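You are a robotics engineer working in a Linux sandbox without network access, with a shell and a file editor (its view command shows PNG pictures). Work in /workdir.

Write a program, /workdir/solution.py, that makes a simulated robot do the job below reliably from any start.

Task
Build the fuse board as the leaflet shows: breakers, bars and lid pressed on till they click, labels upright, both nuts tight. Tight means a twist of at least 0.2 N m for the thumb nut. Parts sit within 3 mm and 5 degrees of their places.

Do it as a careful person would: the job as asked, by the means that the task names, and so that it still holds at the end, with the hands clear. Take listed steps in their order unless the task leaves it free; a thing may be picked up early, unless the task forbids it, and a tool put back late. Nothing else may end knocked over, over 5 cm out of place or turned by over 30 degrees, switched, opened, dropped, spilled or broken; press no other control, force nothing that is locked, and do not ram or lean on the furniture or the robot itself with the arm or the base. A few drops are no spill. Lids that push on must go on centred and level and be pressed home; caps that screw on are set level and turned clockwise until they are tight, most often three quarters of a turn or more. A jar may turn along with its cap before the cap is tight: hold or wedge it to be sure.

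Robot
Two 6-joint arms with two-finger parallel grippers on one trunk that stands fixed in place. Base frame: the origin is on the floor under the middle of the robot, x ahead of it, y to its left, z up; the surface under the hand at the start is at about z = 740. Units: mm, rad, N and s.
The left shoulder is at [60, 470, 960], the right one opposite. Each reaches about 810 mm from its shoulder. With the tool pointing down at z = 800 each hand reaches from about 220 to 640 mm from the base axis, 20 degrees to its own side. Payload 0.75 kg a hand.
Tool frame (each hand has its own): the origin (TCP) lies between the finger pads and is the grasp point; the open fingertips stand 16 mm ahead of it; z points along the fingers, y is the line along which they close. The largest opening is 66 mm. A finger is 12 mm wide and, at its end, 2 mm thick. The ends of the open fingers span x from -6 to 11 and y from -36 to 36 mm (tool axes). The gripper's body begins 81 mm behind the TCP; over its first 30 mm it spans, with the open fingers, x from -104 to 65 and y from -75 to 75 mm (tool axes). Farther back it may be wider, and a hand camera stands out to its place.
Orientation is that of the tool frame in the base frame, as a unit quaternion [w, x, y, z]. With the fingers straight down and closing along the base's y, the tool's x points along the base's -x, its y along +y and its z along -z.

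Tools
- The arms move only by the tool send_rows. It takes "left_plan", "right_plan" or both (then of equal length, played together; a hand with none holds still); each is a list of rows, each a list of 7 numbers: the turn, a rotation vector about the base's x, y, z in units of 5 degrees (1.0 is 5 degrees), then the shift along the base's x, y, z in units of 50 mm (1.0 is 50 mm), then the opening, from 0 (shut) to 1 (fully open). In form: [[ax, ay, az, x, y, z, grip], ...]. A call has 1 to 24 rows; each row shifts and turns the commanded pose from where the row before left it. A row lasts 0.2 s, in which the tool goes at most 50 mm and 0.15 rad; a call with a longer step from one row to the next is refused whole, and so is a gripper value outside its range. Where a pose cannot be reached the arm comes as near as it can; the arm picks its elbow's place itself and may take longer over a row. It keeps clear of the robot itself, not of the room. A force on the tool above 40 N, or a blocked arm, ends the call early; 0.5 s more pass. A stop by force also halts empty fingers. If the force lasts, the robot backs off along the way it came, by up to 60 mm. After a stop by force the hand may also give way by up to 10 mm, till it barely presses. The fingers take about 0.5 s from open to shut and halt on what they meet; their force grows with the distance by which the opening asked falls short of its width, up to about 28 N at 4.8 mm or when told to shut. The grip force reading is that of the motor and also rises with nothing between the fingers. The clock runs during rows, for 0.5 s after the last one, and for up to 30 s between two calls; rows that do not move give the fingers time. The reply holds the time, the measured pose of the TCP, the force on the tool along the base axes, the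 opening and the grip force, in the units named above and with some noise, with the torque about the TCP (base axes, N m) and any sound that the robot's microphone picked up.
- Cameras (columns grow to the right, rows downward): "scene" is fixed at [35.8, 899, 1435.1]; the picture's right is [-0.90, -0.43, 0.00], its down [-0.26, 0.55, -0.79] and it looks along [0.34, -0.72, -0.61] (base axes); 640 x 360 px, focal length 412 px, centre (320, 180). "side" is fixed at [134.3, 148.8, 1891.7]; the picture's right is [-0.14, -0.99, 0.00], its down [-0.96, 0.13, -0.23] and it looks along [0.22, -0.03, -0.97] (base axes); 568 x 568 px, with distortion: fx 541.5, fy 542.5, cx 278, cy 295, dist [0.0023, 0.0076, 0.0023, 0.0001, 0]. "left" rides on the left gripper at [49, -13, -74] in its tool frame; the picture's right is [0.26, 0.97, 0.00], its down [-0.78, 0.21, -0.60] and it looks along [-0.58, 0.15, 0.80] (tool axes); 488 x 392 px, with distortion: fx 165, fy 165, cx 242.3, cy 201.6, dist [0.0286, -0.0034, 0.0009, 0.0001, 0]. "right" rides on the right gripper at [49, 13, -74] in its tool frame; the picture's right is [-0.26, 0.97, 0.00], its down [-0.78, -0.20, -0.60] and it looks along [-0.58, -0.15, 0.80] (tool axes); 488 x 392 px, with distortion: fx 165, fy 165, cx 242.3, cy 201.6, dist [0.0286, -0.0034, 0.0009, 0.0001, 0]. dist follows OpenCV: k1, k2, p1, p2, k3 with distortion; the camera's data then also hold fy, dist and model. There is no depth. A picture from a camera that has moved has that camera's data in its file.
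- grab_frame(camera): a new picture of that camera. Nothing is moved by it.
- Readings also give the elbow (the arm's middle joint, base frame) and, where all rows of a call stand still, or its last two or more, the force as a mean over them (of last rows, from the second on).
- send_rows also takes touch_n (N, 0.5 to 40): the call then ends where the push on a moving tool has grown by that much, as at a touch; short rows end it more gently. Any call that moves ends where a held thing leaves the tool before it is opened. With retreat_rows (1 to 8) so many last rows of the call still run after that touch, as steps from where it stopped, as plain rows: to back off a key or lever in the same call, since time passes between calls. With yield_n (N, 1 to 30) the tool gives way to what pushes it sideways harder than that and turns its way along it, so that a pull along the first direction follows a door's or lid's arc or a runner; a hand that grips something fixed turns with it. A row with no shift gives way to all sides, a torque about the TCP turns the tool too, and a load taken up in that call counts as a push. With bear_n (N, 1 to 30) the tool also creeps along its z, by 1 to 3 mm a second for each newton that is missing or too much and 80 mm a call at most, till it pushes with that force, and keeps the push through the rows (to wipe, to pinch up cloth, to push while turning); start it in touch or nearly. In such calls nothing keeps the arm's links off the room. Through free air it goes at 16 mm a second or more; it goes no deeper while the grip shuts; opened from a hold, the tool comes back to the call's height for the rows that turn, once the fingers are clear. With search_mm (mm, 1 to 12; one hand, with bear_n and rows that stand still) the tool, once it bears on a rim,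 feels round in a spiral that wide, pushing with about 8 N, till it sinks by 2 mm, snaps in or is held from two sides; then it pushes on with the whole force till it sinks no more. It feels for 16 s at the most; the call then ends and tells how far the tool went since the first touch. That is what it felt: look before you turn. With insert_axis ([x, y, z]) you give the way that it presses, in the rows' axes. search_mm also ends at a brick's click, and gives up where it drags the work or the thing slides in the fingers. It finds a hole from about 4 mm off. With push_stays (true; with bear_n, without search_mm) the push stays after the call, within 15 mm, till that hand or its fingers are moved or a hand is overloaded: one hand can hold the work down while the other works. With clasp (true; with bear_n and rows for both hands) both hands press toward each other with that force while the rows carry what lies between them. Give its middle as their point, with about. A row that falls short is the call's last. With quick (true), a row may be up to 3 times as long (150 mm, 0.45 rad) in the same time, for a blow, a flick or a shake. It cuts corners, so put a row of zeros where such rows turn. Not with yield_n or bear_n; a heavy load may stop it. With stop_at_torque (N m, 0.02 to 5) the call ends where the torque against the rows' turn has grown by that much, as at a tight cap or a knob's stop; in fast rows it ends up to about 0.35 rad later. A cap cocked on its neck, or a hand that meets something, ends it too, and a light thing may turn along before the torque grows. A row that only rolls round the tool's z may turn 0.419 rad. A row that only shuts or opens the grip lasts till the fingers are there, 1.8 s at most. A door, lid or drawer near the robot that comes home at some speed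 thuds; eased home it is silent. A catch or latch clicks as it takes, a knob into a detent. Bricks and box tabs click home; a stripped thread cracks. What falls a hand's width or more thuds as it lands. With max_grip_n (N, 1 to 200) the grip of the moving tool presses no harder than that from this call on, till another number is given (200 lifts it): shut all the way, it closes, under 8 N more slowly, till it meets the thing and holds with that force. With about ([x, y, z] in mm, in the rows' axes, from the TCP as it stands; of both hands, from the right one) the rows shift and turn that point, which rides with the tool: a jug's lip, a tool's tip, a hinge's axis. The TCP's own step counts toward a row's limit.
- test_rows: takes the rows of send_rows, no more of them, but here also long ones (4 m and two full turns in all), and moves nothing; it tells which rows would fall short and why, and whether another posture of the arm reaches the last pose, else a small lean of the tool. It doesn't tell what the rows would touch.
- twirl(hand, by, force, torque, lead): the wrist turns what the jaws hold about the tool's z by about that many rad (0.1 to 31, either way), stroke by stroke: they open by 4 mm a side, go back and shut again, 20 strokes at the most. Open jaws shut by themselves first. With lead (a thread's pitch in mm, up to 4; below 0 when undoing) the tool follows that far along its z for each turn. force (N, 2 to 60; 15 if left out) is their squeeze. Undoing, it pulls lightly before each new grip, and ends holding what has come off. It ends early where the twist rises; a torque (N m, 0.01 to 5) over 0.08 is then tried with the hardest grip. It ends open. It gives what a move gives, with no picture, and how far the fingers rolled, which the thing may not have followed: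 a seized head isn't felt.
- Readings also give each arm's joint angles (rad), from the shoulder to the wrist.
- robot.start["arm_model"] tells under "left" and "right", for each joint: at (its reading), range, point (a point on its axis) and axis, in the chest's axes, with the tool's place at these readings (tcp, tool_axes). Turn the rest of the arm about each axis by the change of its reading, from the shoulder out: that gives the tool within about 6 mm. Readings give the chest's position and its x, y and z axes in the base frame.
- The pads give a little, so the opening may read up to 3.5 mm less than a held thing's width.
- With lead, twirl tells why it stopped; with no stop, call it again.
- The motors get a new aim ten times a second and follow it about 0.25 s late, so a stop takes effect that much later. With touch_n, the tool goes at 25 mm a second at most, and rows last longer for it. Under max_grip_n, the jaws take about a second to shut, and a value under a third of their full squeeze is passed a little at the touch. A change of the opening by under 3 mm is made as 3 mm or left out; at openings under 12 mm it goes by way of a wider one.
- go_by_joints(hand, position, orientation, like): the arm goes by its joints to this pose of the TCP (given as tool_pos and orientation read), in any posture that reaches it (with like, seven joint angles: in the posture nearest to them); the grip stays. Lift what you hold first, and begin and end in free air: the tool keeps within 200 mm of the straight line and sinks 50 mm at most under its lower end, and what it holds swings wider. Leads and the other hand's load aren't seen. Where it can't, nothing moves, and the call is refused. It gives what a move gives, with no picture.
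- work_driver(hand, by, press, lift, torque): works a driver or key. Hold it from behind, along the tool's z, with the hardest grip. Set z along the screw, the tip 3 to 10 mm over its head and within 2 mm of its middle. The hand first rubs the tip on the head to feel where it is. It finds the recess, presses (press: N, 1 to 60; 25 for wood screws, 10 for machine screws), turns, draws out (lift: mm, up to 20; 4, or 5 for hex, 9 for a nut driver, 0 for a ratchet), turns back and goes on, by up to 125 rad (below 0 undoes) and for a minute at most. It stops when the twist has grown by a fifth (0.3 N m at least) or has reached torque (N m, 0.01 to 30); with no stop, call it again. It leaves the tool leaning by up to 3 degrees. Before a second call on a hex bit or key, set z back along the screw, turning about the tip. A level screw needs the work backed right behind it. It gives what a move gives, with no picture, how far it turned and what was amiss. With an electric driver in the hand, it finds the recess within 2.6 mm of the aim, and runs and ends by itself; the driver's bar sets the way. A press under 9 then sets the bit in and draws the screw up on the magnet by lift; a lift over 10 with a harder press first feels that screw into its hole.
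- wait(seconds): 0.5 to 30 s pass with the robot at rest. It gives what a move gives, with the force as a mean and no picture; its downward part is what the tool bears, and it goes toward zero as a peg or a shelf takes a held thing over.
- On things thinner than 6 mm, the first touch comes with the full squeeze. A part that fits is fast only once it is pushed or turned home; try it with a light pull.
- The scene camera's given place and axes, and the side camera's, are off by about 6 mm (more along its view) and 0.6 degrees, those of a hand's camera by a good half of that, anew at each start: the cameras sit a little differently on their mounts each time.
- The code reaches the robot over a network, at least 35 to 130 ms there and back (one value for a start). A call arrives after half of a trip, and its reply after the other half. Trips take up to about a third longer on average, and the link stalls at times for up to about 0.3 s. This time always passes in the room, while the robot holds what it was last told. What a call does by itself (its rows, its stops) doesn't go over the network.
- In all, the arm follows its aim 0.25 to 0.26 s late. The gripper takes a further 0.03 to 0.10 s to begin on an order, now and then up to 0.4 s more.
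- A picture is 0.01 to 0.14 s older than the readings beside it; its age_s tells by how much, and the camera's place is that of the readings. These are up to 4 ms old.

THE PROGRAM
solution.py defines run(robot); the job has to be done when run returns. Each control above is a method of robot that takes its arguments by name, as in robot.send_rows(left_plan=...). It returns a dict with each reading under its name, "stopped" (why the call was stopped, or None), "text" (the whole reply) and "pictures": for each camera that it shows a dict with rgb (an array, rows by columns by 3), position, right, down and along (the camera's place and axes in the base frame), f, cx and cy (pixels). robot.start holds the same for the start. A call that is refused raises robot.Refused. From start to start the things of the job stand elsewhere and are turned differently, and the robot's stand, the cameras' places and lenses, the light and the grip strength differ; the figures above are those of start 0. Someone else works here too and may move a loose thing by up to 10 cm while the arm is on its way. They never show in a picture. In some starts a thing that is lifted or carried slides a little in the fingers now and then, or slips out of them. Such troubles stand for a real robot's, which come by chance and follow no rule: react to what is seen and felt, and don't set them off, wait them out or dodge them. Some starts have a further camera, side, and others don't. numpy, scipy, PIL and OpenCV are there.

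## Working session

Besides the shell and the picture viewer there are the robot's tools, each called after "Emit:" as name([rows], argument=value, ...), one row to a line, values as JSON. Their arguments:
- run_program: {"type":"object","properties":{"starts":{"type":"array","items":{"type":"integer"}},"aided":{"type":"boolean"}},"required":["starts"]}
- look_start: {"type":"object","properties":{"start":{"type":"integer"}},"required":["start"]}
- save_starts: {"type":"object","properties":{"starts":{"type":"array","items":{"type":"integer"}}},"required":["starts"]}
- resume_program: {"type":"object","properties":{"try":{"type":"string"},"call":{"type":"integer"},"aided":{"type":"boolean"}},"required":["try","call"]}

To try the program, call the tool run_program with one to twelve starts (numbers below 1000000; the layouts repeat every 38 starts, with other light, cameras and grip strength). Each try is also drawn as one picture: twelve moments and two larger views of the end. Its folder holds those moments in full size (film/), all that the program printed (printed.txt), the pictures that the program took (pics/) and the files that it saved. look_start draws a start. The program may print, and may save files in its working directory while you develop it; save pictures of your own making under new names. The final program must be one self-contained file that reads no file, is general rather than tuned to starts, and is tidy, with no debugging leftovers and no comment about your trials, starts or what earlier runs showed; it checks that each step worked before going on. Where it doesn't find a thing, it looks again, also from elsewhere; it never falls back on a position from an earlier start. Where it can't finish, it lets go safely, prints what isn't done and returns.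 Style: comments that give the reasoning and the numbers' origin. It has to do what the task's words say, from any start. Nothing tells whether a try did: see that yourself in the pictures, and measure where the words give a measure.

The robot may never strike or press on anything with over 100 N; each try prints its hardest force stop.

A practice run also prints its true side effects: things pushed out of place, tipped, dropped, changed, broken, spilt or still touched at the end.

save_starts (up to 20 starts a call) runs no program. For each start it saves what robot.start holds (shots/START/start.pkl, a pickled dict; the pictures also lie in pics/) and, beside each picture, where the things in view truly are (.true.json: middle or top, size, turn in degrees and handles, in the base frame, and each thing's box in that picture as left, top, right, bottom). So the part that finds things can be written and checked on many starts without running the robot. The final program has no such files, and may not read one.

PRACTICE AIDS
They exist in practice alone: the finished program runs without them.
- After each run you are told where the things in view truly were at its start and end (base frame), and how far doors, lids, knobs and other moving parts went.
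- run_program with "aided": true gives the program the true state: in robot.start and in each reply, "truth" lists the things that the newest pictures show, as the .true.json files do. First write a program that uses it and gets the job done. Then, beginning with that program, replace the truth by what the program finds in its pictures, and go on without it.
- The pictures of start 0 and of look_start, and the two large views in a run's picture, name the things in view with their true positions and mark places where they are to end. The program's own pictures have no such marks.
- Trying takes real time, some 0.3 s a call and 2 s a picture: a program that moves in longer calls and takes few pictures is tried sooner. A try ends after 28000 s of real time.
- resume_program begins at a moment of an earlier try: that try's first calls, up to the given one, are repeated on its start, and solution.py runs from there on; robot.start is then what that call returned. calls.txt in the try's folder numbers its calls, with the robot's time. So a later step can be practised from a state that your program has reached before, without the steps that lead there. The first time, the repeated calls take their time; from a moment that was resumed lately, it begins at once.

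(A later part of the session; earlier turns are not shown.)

View /workdir/v/s0_side.png

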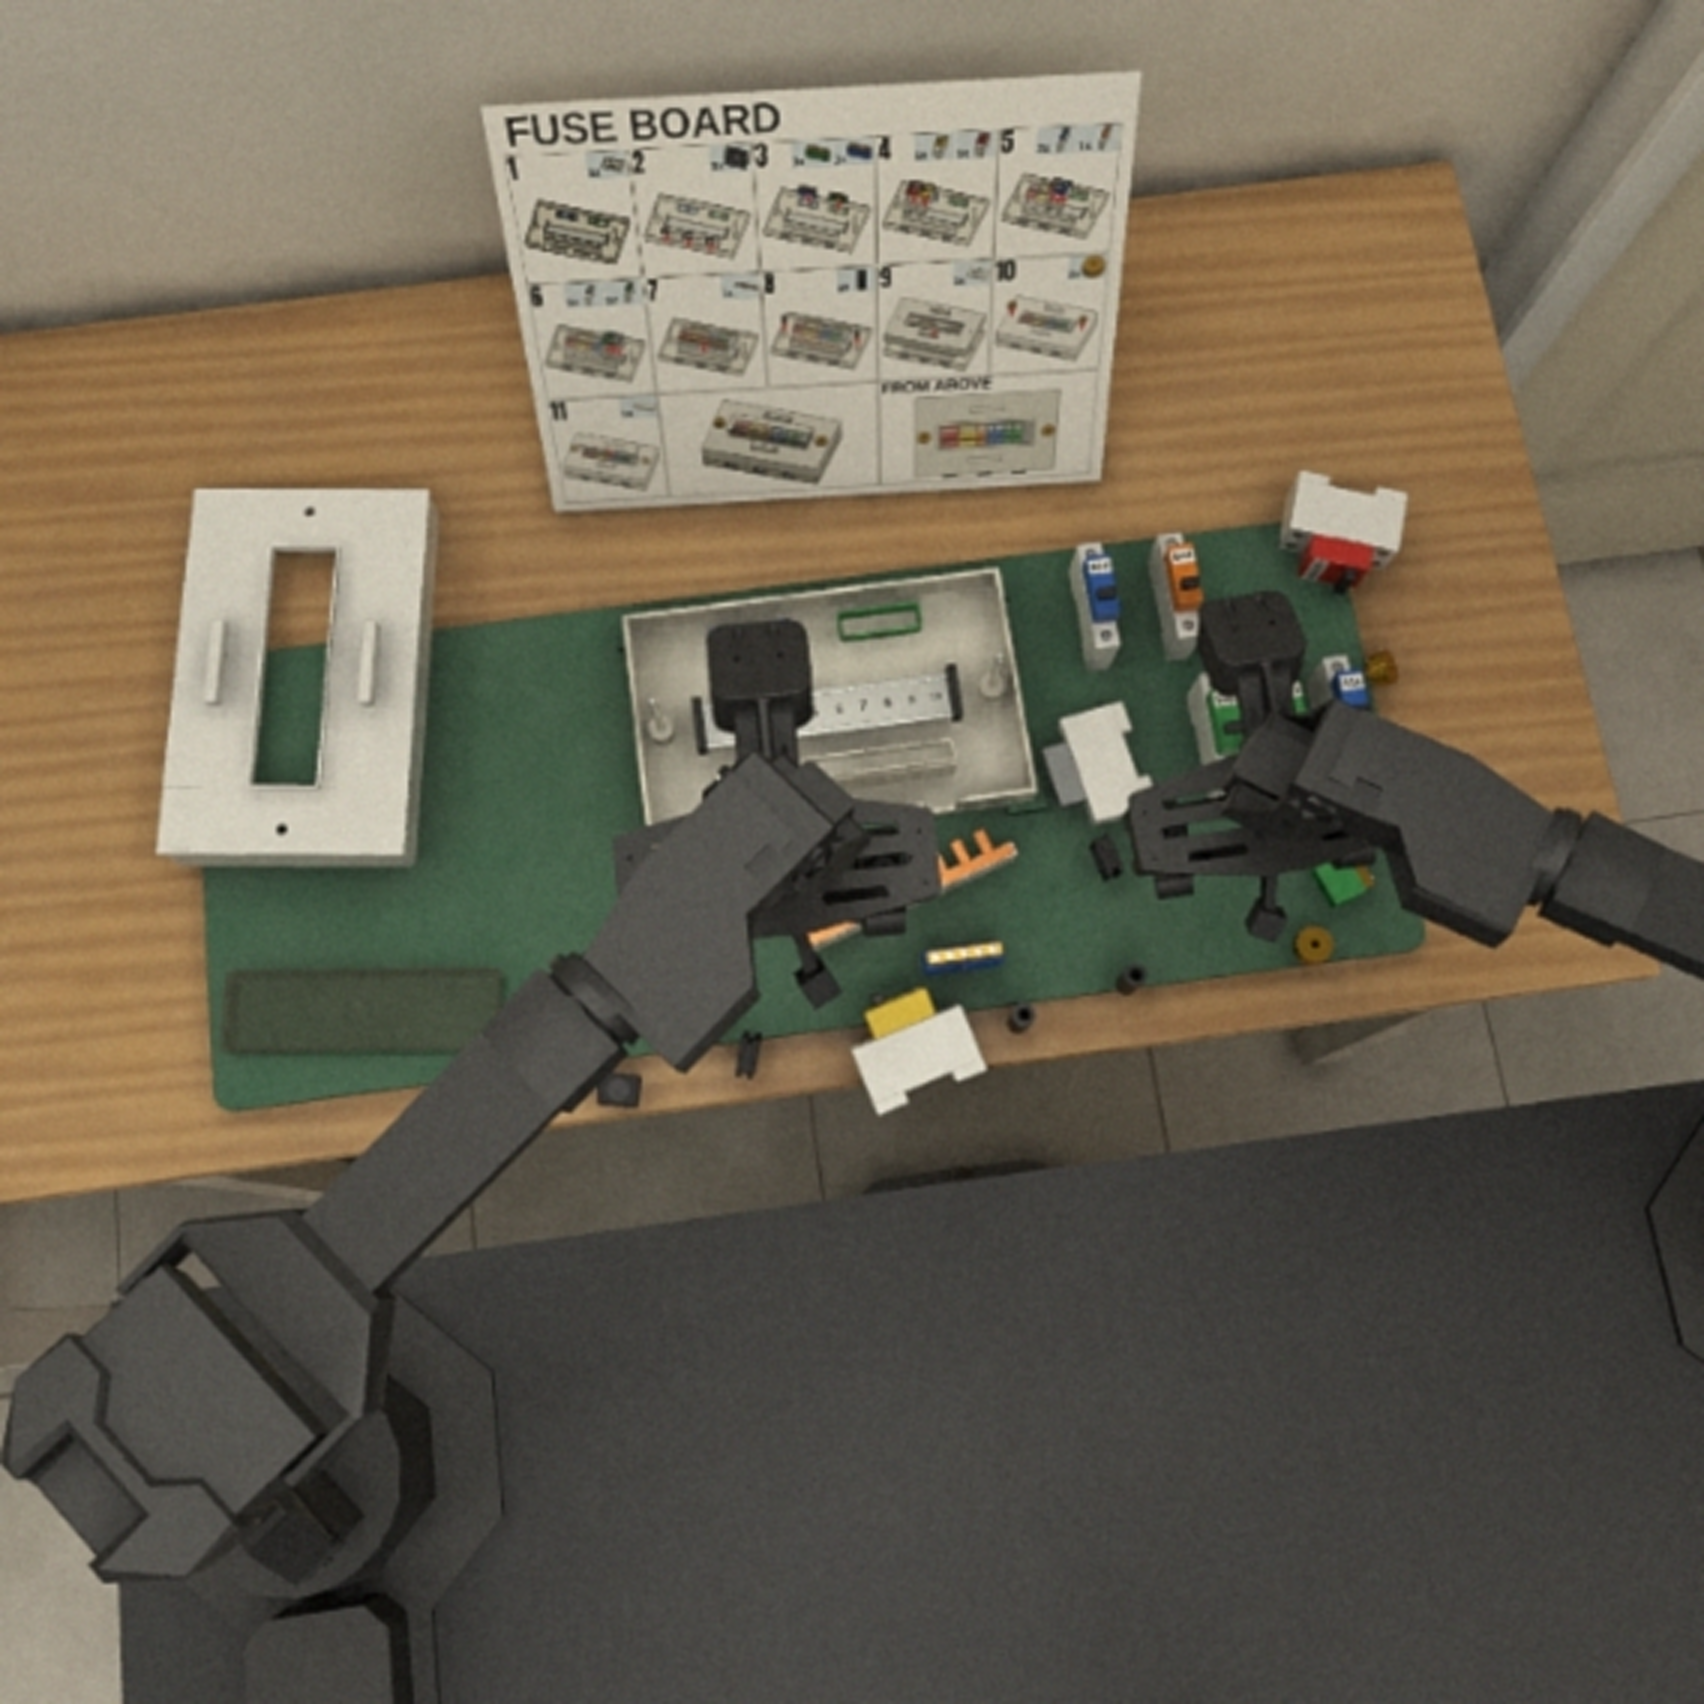

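View /workdir/v/s0_scene.png

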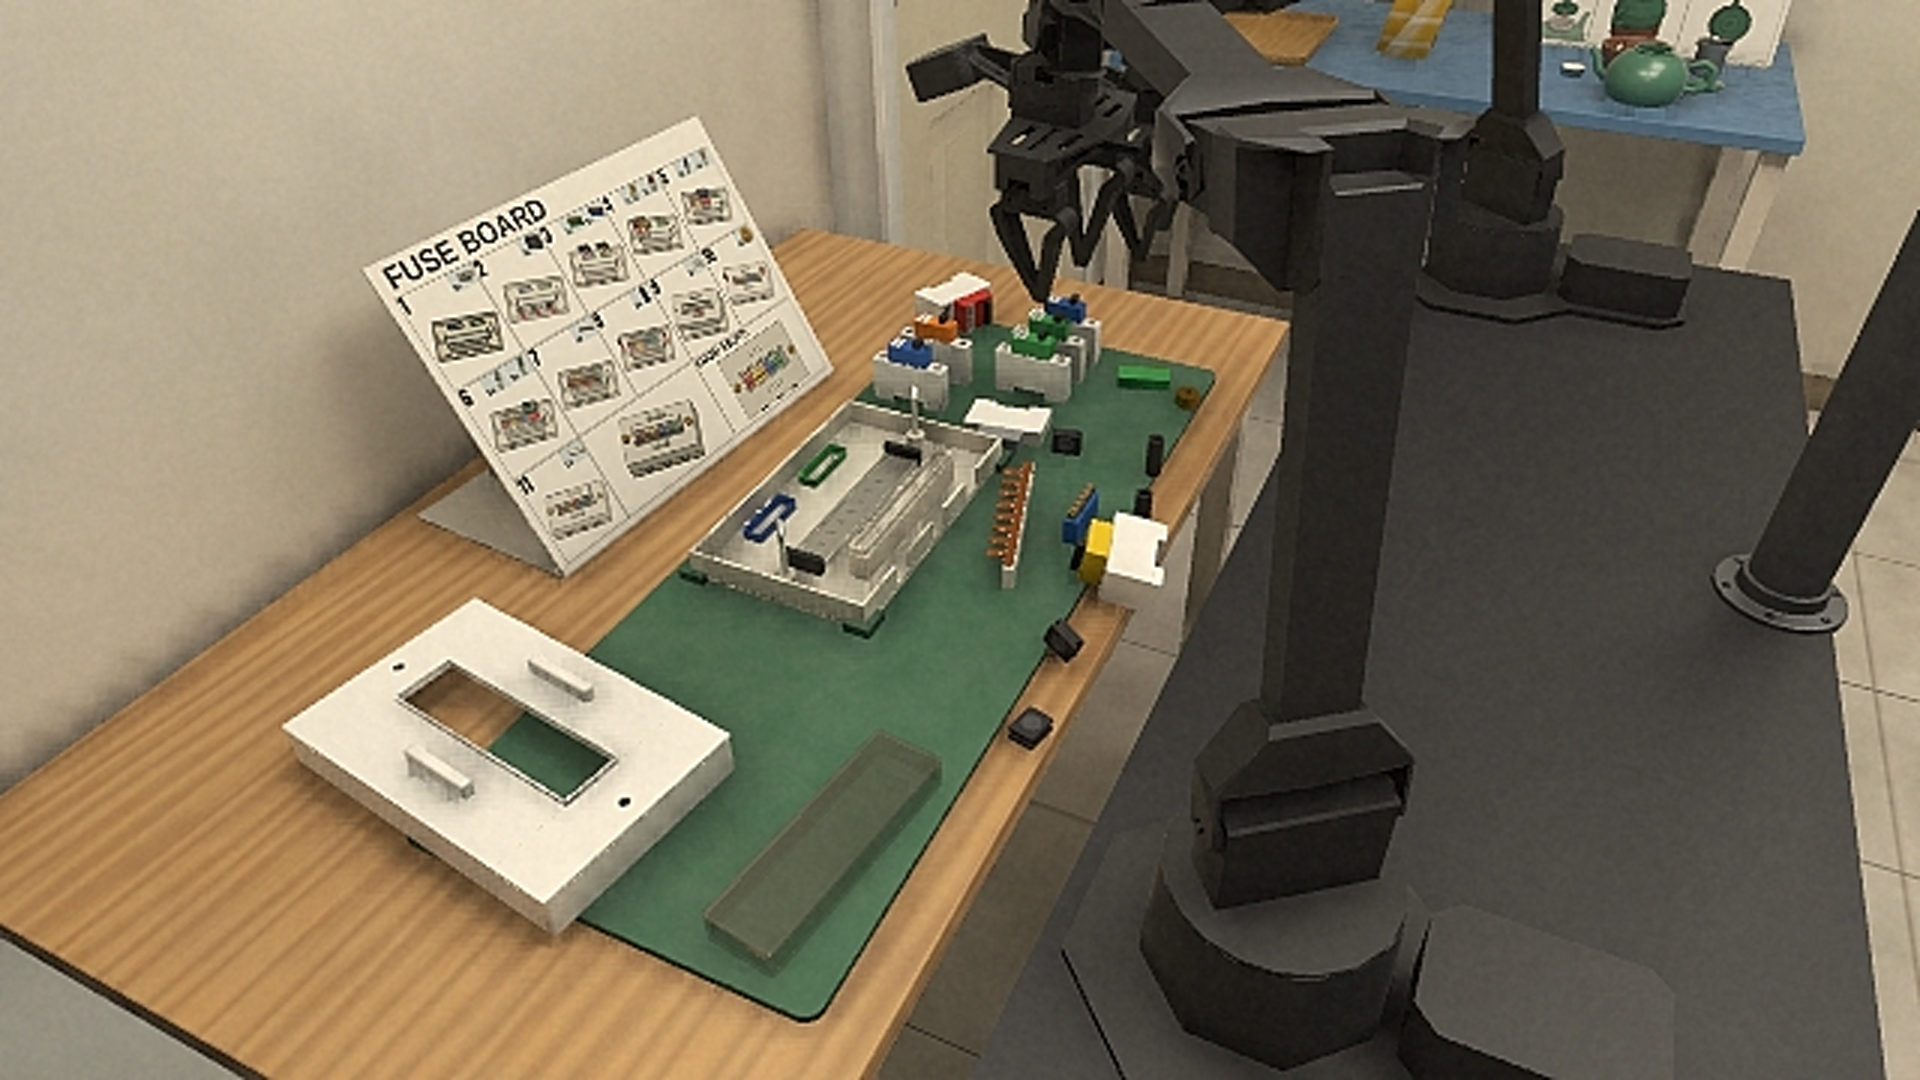

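```bash
cd /workdir; cat > lib0.py <<'E'
import pickle,json,cv2,numpy as np
def load(s): return pickle.load(open(f'/workdir/shots/{s}/start.pkl','rb'))
def truth(s):
    out={}
    for c in ['scene','side','left','right']:
        try: t=json.load(open(f'/workdir/shots/{s}/pics/000_{c}.true.json'))
        except Exception: continue
        for th in t['things']:
            key=(th['name'],tuple(th.get('centre',th.get('top',[0]))))
            out[key]=th
    return list(out.values())
E
python3 -c "
from lib0 import *
for k in range(0,38,6):
    ims=[]
    for s in range(k,min(k+6,38)):
        im=load(s)['pictures']['side']['rgb'][:,:,::-1].copy()
        cv2.putText(im,str(s),(10,30),0,1,(0,0,255),2); ims.append(im)
    while len(ims)<6: ims.append(np.zeros_like(ims[0]))
    cv2.imwrite(f'v/side_{k}.png',np.vstack([np.hstack(ims[:3]),np.hstack(ims[3:])]))
for s in range(1,5):
    print(s)
    for t in truth(s): print('  ',{k:v for k,v in t.items() if k!='box'})
"
```

```text
1
   {'name': 'cable grommet', 'centre': [304.0, 300.0, 759.0], 'size': [29.0, 13.0, 23.0], 'yaw': 26.0, 'tilt': 0, 'foot_top_z': [748.0, 771.0]}
   {'name': 'cable grommet', 'centre': [421.0, -84.0, 759.0], 'size': [29.0, 13.0, 23.0], 'yaw': -93.0, 'tilt': 0, 'foot_top_z': [748.0, 771.0]}
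   {'name': 'cable grommet', 'centre': [368.0, 38.0, 759.0], 'size': [29.0, 13.0, 23.0], 'yaw': 36.0, 'tilt': 0, 'foot_top_z': [748.0, 771.0]}
   {'name': 'spacer sleeve', 'centre': [650.0, -200.0, 760.0], 'size': [16.0, 15.0, 40.0], 'yaw': -110.0, 'tilt': 0, 'foot_top_z': [740.0, 780.0]}
   {'name': 'spacer sleeve', 'centre': [317.0, -126.0, 768.0], 'size': [16.0, 15.0, 40.0], 'yaw': 155.0, 'tilt': 0, 'foot_top_z': [748.0, 788.0]}
   {'name': 'front cover', 'centre': [530.0, 415.0, 773.0], 'size': [280.0, 174.0, 50.0], 'yaw': -90.0, 'tilt': 0, 'foot_top_z': [748.0, 798.0]}
   {'name': 'neutral bar', 'centre': [379.0, 117.0, 755.0], 'size': [56.0, 14.0, 34.0], 'yaw': 13.0, 'tilt': 90, 'foot_top_z': [748.0, 762.0]}
   {'name': 'earth bar', 'centre': [305.0, -6.0, 755.0], 'size': [56.0, 14.0, 34.0], 'yaw': -4.0, 'tilt': 90, 'foot_top_z': [748.0, 762.0]}
   {'name': 'main switch', 'centre': [643.0, -313.0, 764.0], 'size': [35.0, 81.0, 77.0], 'yaw': -85.0, 'tilt': 77, 'foot_top_z': [739.0, 790.0]}
   {'name': 'trip switch', 'centre': [307.0, -217.0, 766.0], 'size': [35.0, 81.0, 77.0], 'yaw': -106.0, 'tilt': 90, 'foot_top_z': [748.0, 783.0]}
   {'name': 'orange breaker', 'centre': [578.0, -165.0, 786.0], 'size': [17.0, 81.0, 77.0], 'yaw': -90.0, 'tilt': 0, 'foot_top_z': [748.0, 825.0]}
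   {'name': 'blue breaker', 'centre': [468.0, -265.0, 786.0], 'size': [17.0, 81.0, 77.0], 'yaw': -90.0, 'tilt': 0, 'foot_top_z': [748.0, 825.0]}
   {'name': 'blue breaker', 'centre': [578.0, -105.0, 786.0], 'size': [17.0, 81.0, 77.0], 'yaw': -90.0, 'tilt': 0, 'foot_top_z': [748.0, 825.0]}
   {'name': 'green breaker', 'centre': [468.0, -220.0, 786.0], 'size': [17.0, 81.0, 77.0], 'yaw': -90.0, 'tilt': 0, 'foot_top_z': [748.0, 825.0]}
   {'name': 'green breaker', 'centre': [468.0, -175.0, 786.0], 'size': [17.0, 81.0, 77.0], 'yaw': -90.0, 'tilt': 0, 'foot_top_z': [748.0, 825.0]}
   {'name': 'blanking module', 'centre': [344.0, -298.0, 757.0], 'size': [17.0, 81.0, 68.0], 'yaw': -93.0, 'tilt': 90, 'foot_top_z': [748.0, 765.0]}
2
   {'name': 'cable grommet', 'centre': [445.0, 219.0, 759.0], 'size': [29.0, 13.0, 23.0], 'yaw': -117.0, 'tilt': 0, 'foot_top_z': [748.0, 771.0]}
   {'name': 'cable grommet', 'centre': [383.0, 177.0, 755.0], 'size': [29.0, 13.0, 23.0], 'yaw': 4.0, 'tilt': 18, 'foot_top_z': [740.0, 771.0]}
   {'name': 'cable grommet', 'centre': [391.0, 58.0, 758.0], 'size': [29.0, 13.0, 23.0], 'yaw': 16.0, 'tilt': 35, 'foot_top_z': [740.0, 776.0]}
   {'name': 'spacer sleeve', 'centre': [494.0, -278.0, 768.0], 'size': [16.0, 15.0, 40.0], 'yaw': 14.0, 'tilt': 0, 'foot_top_z': [748.0, 788.0]}
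   {'name': 'spacer sleeve', 'centre': [746.0, -366.0, 760.0], 'size': [16.0, 15.0, 40.0], 'yaw': 59.0, 'tilt': 0, 'foot_top_z': [740.0, 780.0]}
   {'name': 'front cover', 'centre': [699.0, 426.0, 773.0], 'size': [280.0, 174.0, 50.0], 'yaw': -7.0, 'tilt': 0, 'foot_top_z': [748.0, 798.0]}
   {'name': 'neutral bar', 'centre': [498.0, 214.0, 755.0], 'size': [56.0, 14.0, 34.0], 'yaw': 59.0, 'tilt': 90, 'foot_top_z': [748.0, 762.0]}
   {'name': 'earth bar', 'centre': [387.0, -166.0, 753.0], 'size': [56.0, 14.0, 34.0], 'yaw': 128.0, 'tilt': 81, 'foot_top_z': [740.0, 766.0]}
   {'name': 'main switch', 'centre': [390.0, -248.0, 764.0], 'size': [35.0, 81.0, 77.0], 'yaw': 180.0, 'tilt': 97, 'foot_top_z': [736.0, 793.0]}
   {'name': 'trip switch', 'centre': [461.0, -137.0, 766.0], 'size': [35.0, 81.0, 77.0], 'yaw': 5.0, 'tilt': 90, 'foot_top_z': [748.0, 783.0]}
   {'name': 'orange breaker', 'centre': [678.0, -215.0, 786.0], 'size': [17.0, 81.0, 77.0], 'yaw': -90.0, 'tilt': 0, 'foot_top_z': [748.0, 825.0]}
   {'name': 'blue breaker', 'centre': [568.0, -315.0, 786.0], 'size': [17.0, 81.0, 77.0], 'yaw': -90.0, 'tilt': 0, 'foot_top_z': [748.0, 825.0]}
   {'name': 'blue breaker', 'centre': [678.0, -155.0, 786.0], 'size': [17.0, 81.0, 77.0], 'yaw': -90.0, 'tilt': 0, 'foot_top_z': [748.0, 825.0]}
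   {'name': 'green breaker', 'centre': [568.0, -270.0, 786.0], 'size': [17.0, 81.0, 77.0], 'yaw': -90.0, 'tilt': 0, 'foot_top_z': [748.0, 825.0]}
   {'name': 'green breaker', 'centre': [568.0, -225.0, 786.0], 'size': [17.0, 81.0, 77.0], 'yaw': -90.0, 'tilt': 0, 'foot_top_z': [748.0, 825.0]}
   {'name': 'blanking module', 'centre': [637.0, -373.0, 753.0], 'size': [17.0, 81.0, 68.0], 'yaw': -95.0, 'tilt': 79, 'foot_top_z': [739.0, 768.0]}
3
   {'name': 'cable grommet', 'centre': [379.0, -4.0, 759.0], 'size': [29.0, 13.0, 23.0], 'yaw': -125.0, 'tilt': 0, 'foot_top_z': [748.0, 771.0]}
   {'name': 'cable grommet', 'centre': [367.0, 223.0, 759.0], 'size': [29.0, 13.0, 23.0], 'yaw': 108.0, 'tilt': 0, 'foot_top_z': [748.0, 771.0]}
   {'name': 'cable grommet', 'centre': [316.0, -45.0, 759.0], 'size': [29.0, 13.0, 23.0], 'yaw': 3.0, 'tilt': 0, 'foot_top_z': [748.0, 771.0]}
   {'name': 'spacer sleeve', 'centre': [380.0, -204.0, 768.0], 'size': [16.0, 15.0, 40.0], 'yaw': 125.0, 'tilt': 0, 'foot_top_z': [748.0, 788.0]}
   {'name': 'spacer sleeve', 'centre': [394.0, -330.0, 748.0], 'size': [16.0, 15.0, 40.0], 'yaw': 179.0, 'tilt': 90, 'foot_top_z': [740.0, 755.0]}
   {'name': 'front cover', 'centre': [530.0, 415.0, 773.0], 'size': [280.0, 174.0, 50.0], 'yaw': -90.0, 'tilt': 0, 'foot_top_z': [748.0, 798.0]}
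   {'name': 'neutral bar', 'centre': [283.0, 126.0, 750.0], 'size': [56.0, 14.0, 34.0], 'yaw': -94.0, 'tilt': 111, 'foot_top_z': [737.0, 763.0]}
   {'name': 'earth bar', 'centre': [558.0, -214.0, 755.0], 'size': [56.0, 14.0, 34.0], 'yaw': 92.0, 'tilt': 90, 'foot_top_z': [748.0, 762.0]}
   {'name': 'main switch', 'centre': [611.0, -249.0, 766.0], 'size': [35.0, 81.0, 77.0], 'yaw': -126.0, 'tilt': 90, 'foot_top_z': [748.0, 783.0]}
   {'name': 'trip switch', 'centre': [468.0, -115.0, 786.0], 'size': [35.0, 81.0, 77.0], 'yaw': -90.0, 'tilt': 0, 'foot_top_z': [748.0, 825.0]}
   {'name': 'orange breaker', 'centre': [578.0, -165.0, 786.0], 'size': [17.0, 81.0, 77.0], 'yaw': -90.0, 'tilt': 0, 'foot_top_z': [748.0, 825.0]}
   {'name': 'blue breaker', 'centre': [468.0, -265.0, 786.0], 'size': [17.0, 81.0, 77.0], 'yaw': -90.0, 'tilt': 0, 'foot_top_z': [748.0, 825.0]}
   {'name': 'blue breaker', 'centre': [578.0, -105.0, 786.0], 'size': [17.0, 81.0, 77.0], 'yaw': -90.0, 'tilt': 0, 'foot_top_z': [748.0, 825.0]}
   {'name': 'green breaker', 'centre': [468.0, -220.0, 786.0], 'size': [17.0, 81.0, 77.0], 'yaw': -90.0, 'tilt': 0, 'foot_top_z': [748.0, 825.0]}
   {'name': 'green breaker', 'centre': [468.0, -175.0, 786.0], 'size': [17.0, 81.0, 77.0], 'yaw': -90.0, 'tilt': 0, 'foot_top_z': [748.0, 825.0]}
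   {'name': 'blanking module', 'centre': [343.0, -294.0, 757.0], 'size': [17.0, 81.0, 68.0], 'yaw': -131.0, 'tilt': 90, 'foot_top_z': [748.0, 765.0]}
4
   {'name': 'cable grommet', 'centre': [350.0, 235.0, 759.0], 'size': [29.0, 13.0, 23.0], 'yaw': -142.0, 'tilt': 0, 'foot_top_z': [748.0, 771.0]}
   {'name': 'cable grommet', 'centre': [364.0, 97.0, 759.0], 'size': [29.0, 13.0, 23.0], 'yaw': 59.0, 'tilt': 0, 'foot_top_z': [748.0, 771.0]}
   {'name': 'cable grommet', 'centre': [332.0, -75.0, 746.0], 'size': [29.0, 13.0, 23.0], 'yaw': -102.0, 'tilt': 90, 'foot_top_z': [740.0, 753.0]}
   {'name': 'spacer sleeve', 'centre': [382.0, 2.0, 768.0], 'size': [16.0, 15.0, 40.0], 'yaw': -127.0, 'tilt': 0, 'foot_top_z': [748.0, 788.0]}
   {'name': 'spacer sleeve', 'centre': [709.0, -151.0, 748.0], 'size': [16.0, 15.0, 40.0], 'yaw': -92.0, 'tilt': 90, 'foot_top_z': [737.0, 758.0]}
   {'name': 'front cover', 'centre': [581.0, 449.0, 773.0], 'size': [280.0, 174.0, 50.0], 'yaw': -90.0, 'tilt': 0, 'foot_top_z': [748.0, 798.0]}
   {'name': 'neutral bar', 'centre': [390.0, 332.0, 755.0], 'size': [56.0, 14.0, 34.0], 'yaw': -180.0, 'tilt': 90, 'foot_top_z': [748.0, 762.0]}
   {'name': 'earth bar', 'centre': [389.0, -139.0, 755.0], 'size': [56.0, 14.0, 34.0], 'yaw': -151.0, 'tilt': 90, 'foot_top_z': [748.0, 762.0]}
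   {'name': 'main switch', 'centre': [628.0, -205.0, 786.0], 'size': [35.0, 81.0, 77.0], 'yaw': -90.0, 'tilt': 0, 'foot_top_z': [748.0, 825.0]}
   {'name': 'trip switch', 'centre': [518.0, -65.0, 786.0], 'size': [35.0, 81.0, 77.0], 'yaw': -90.0, 'tilt': 0, 'foot_top_z': [748.0, 825.0]}
   {'name': 'orange breaker', 'centre': [628.0, -115.0, 786.0], 'size': [17.0, 81.0, 77.0], 'yaw': -90.0, 'tilt': 0, 'foot_top_z': [748.0, 825.0]}
   {'name': 'blue breaker', 'centre': [518.0, -215.0, 786.0], 'size': [17.0, 81.0, 77.0], 'yaw': -90.0, 'tilt': 0, 'foot_top_z': [748.0, 825.0]}
   {'name': 'blue breaker', 'centre': [628.0, -55.0, 786.0], 'size': [17.0, 81.0, 77.0], 'yaw': -90.0, 'tilt': 0, 'foot_top_z': [748.0, 825.0]}
   {'name': 'green breaker', 'centre': [518.0, -170.0, 786.0], 'size': [17.0, 81.0, 77.0], 'yaw': -90.0, 'tilt': 0, 'foot_top_z': [748.0, 825.0]}
   {'name': 'green breaker', 'centre': [518.0, -125.0, 786.0], 'size': [17.0, 81.0, 77.0], 'yaw': -90.0, 'tilt': 0, 'foot_top_z': [748.0, 825.0]}
   {'name': 'blanking module', 'centre': [548.0, -265.0, 755.0], 'size': [17.0, 81.0, 68.0], 'yaw': -90.0, 'tilt': 80, 'foot_top_z': [739.0, 771.0]}
```

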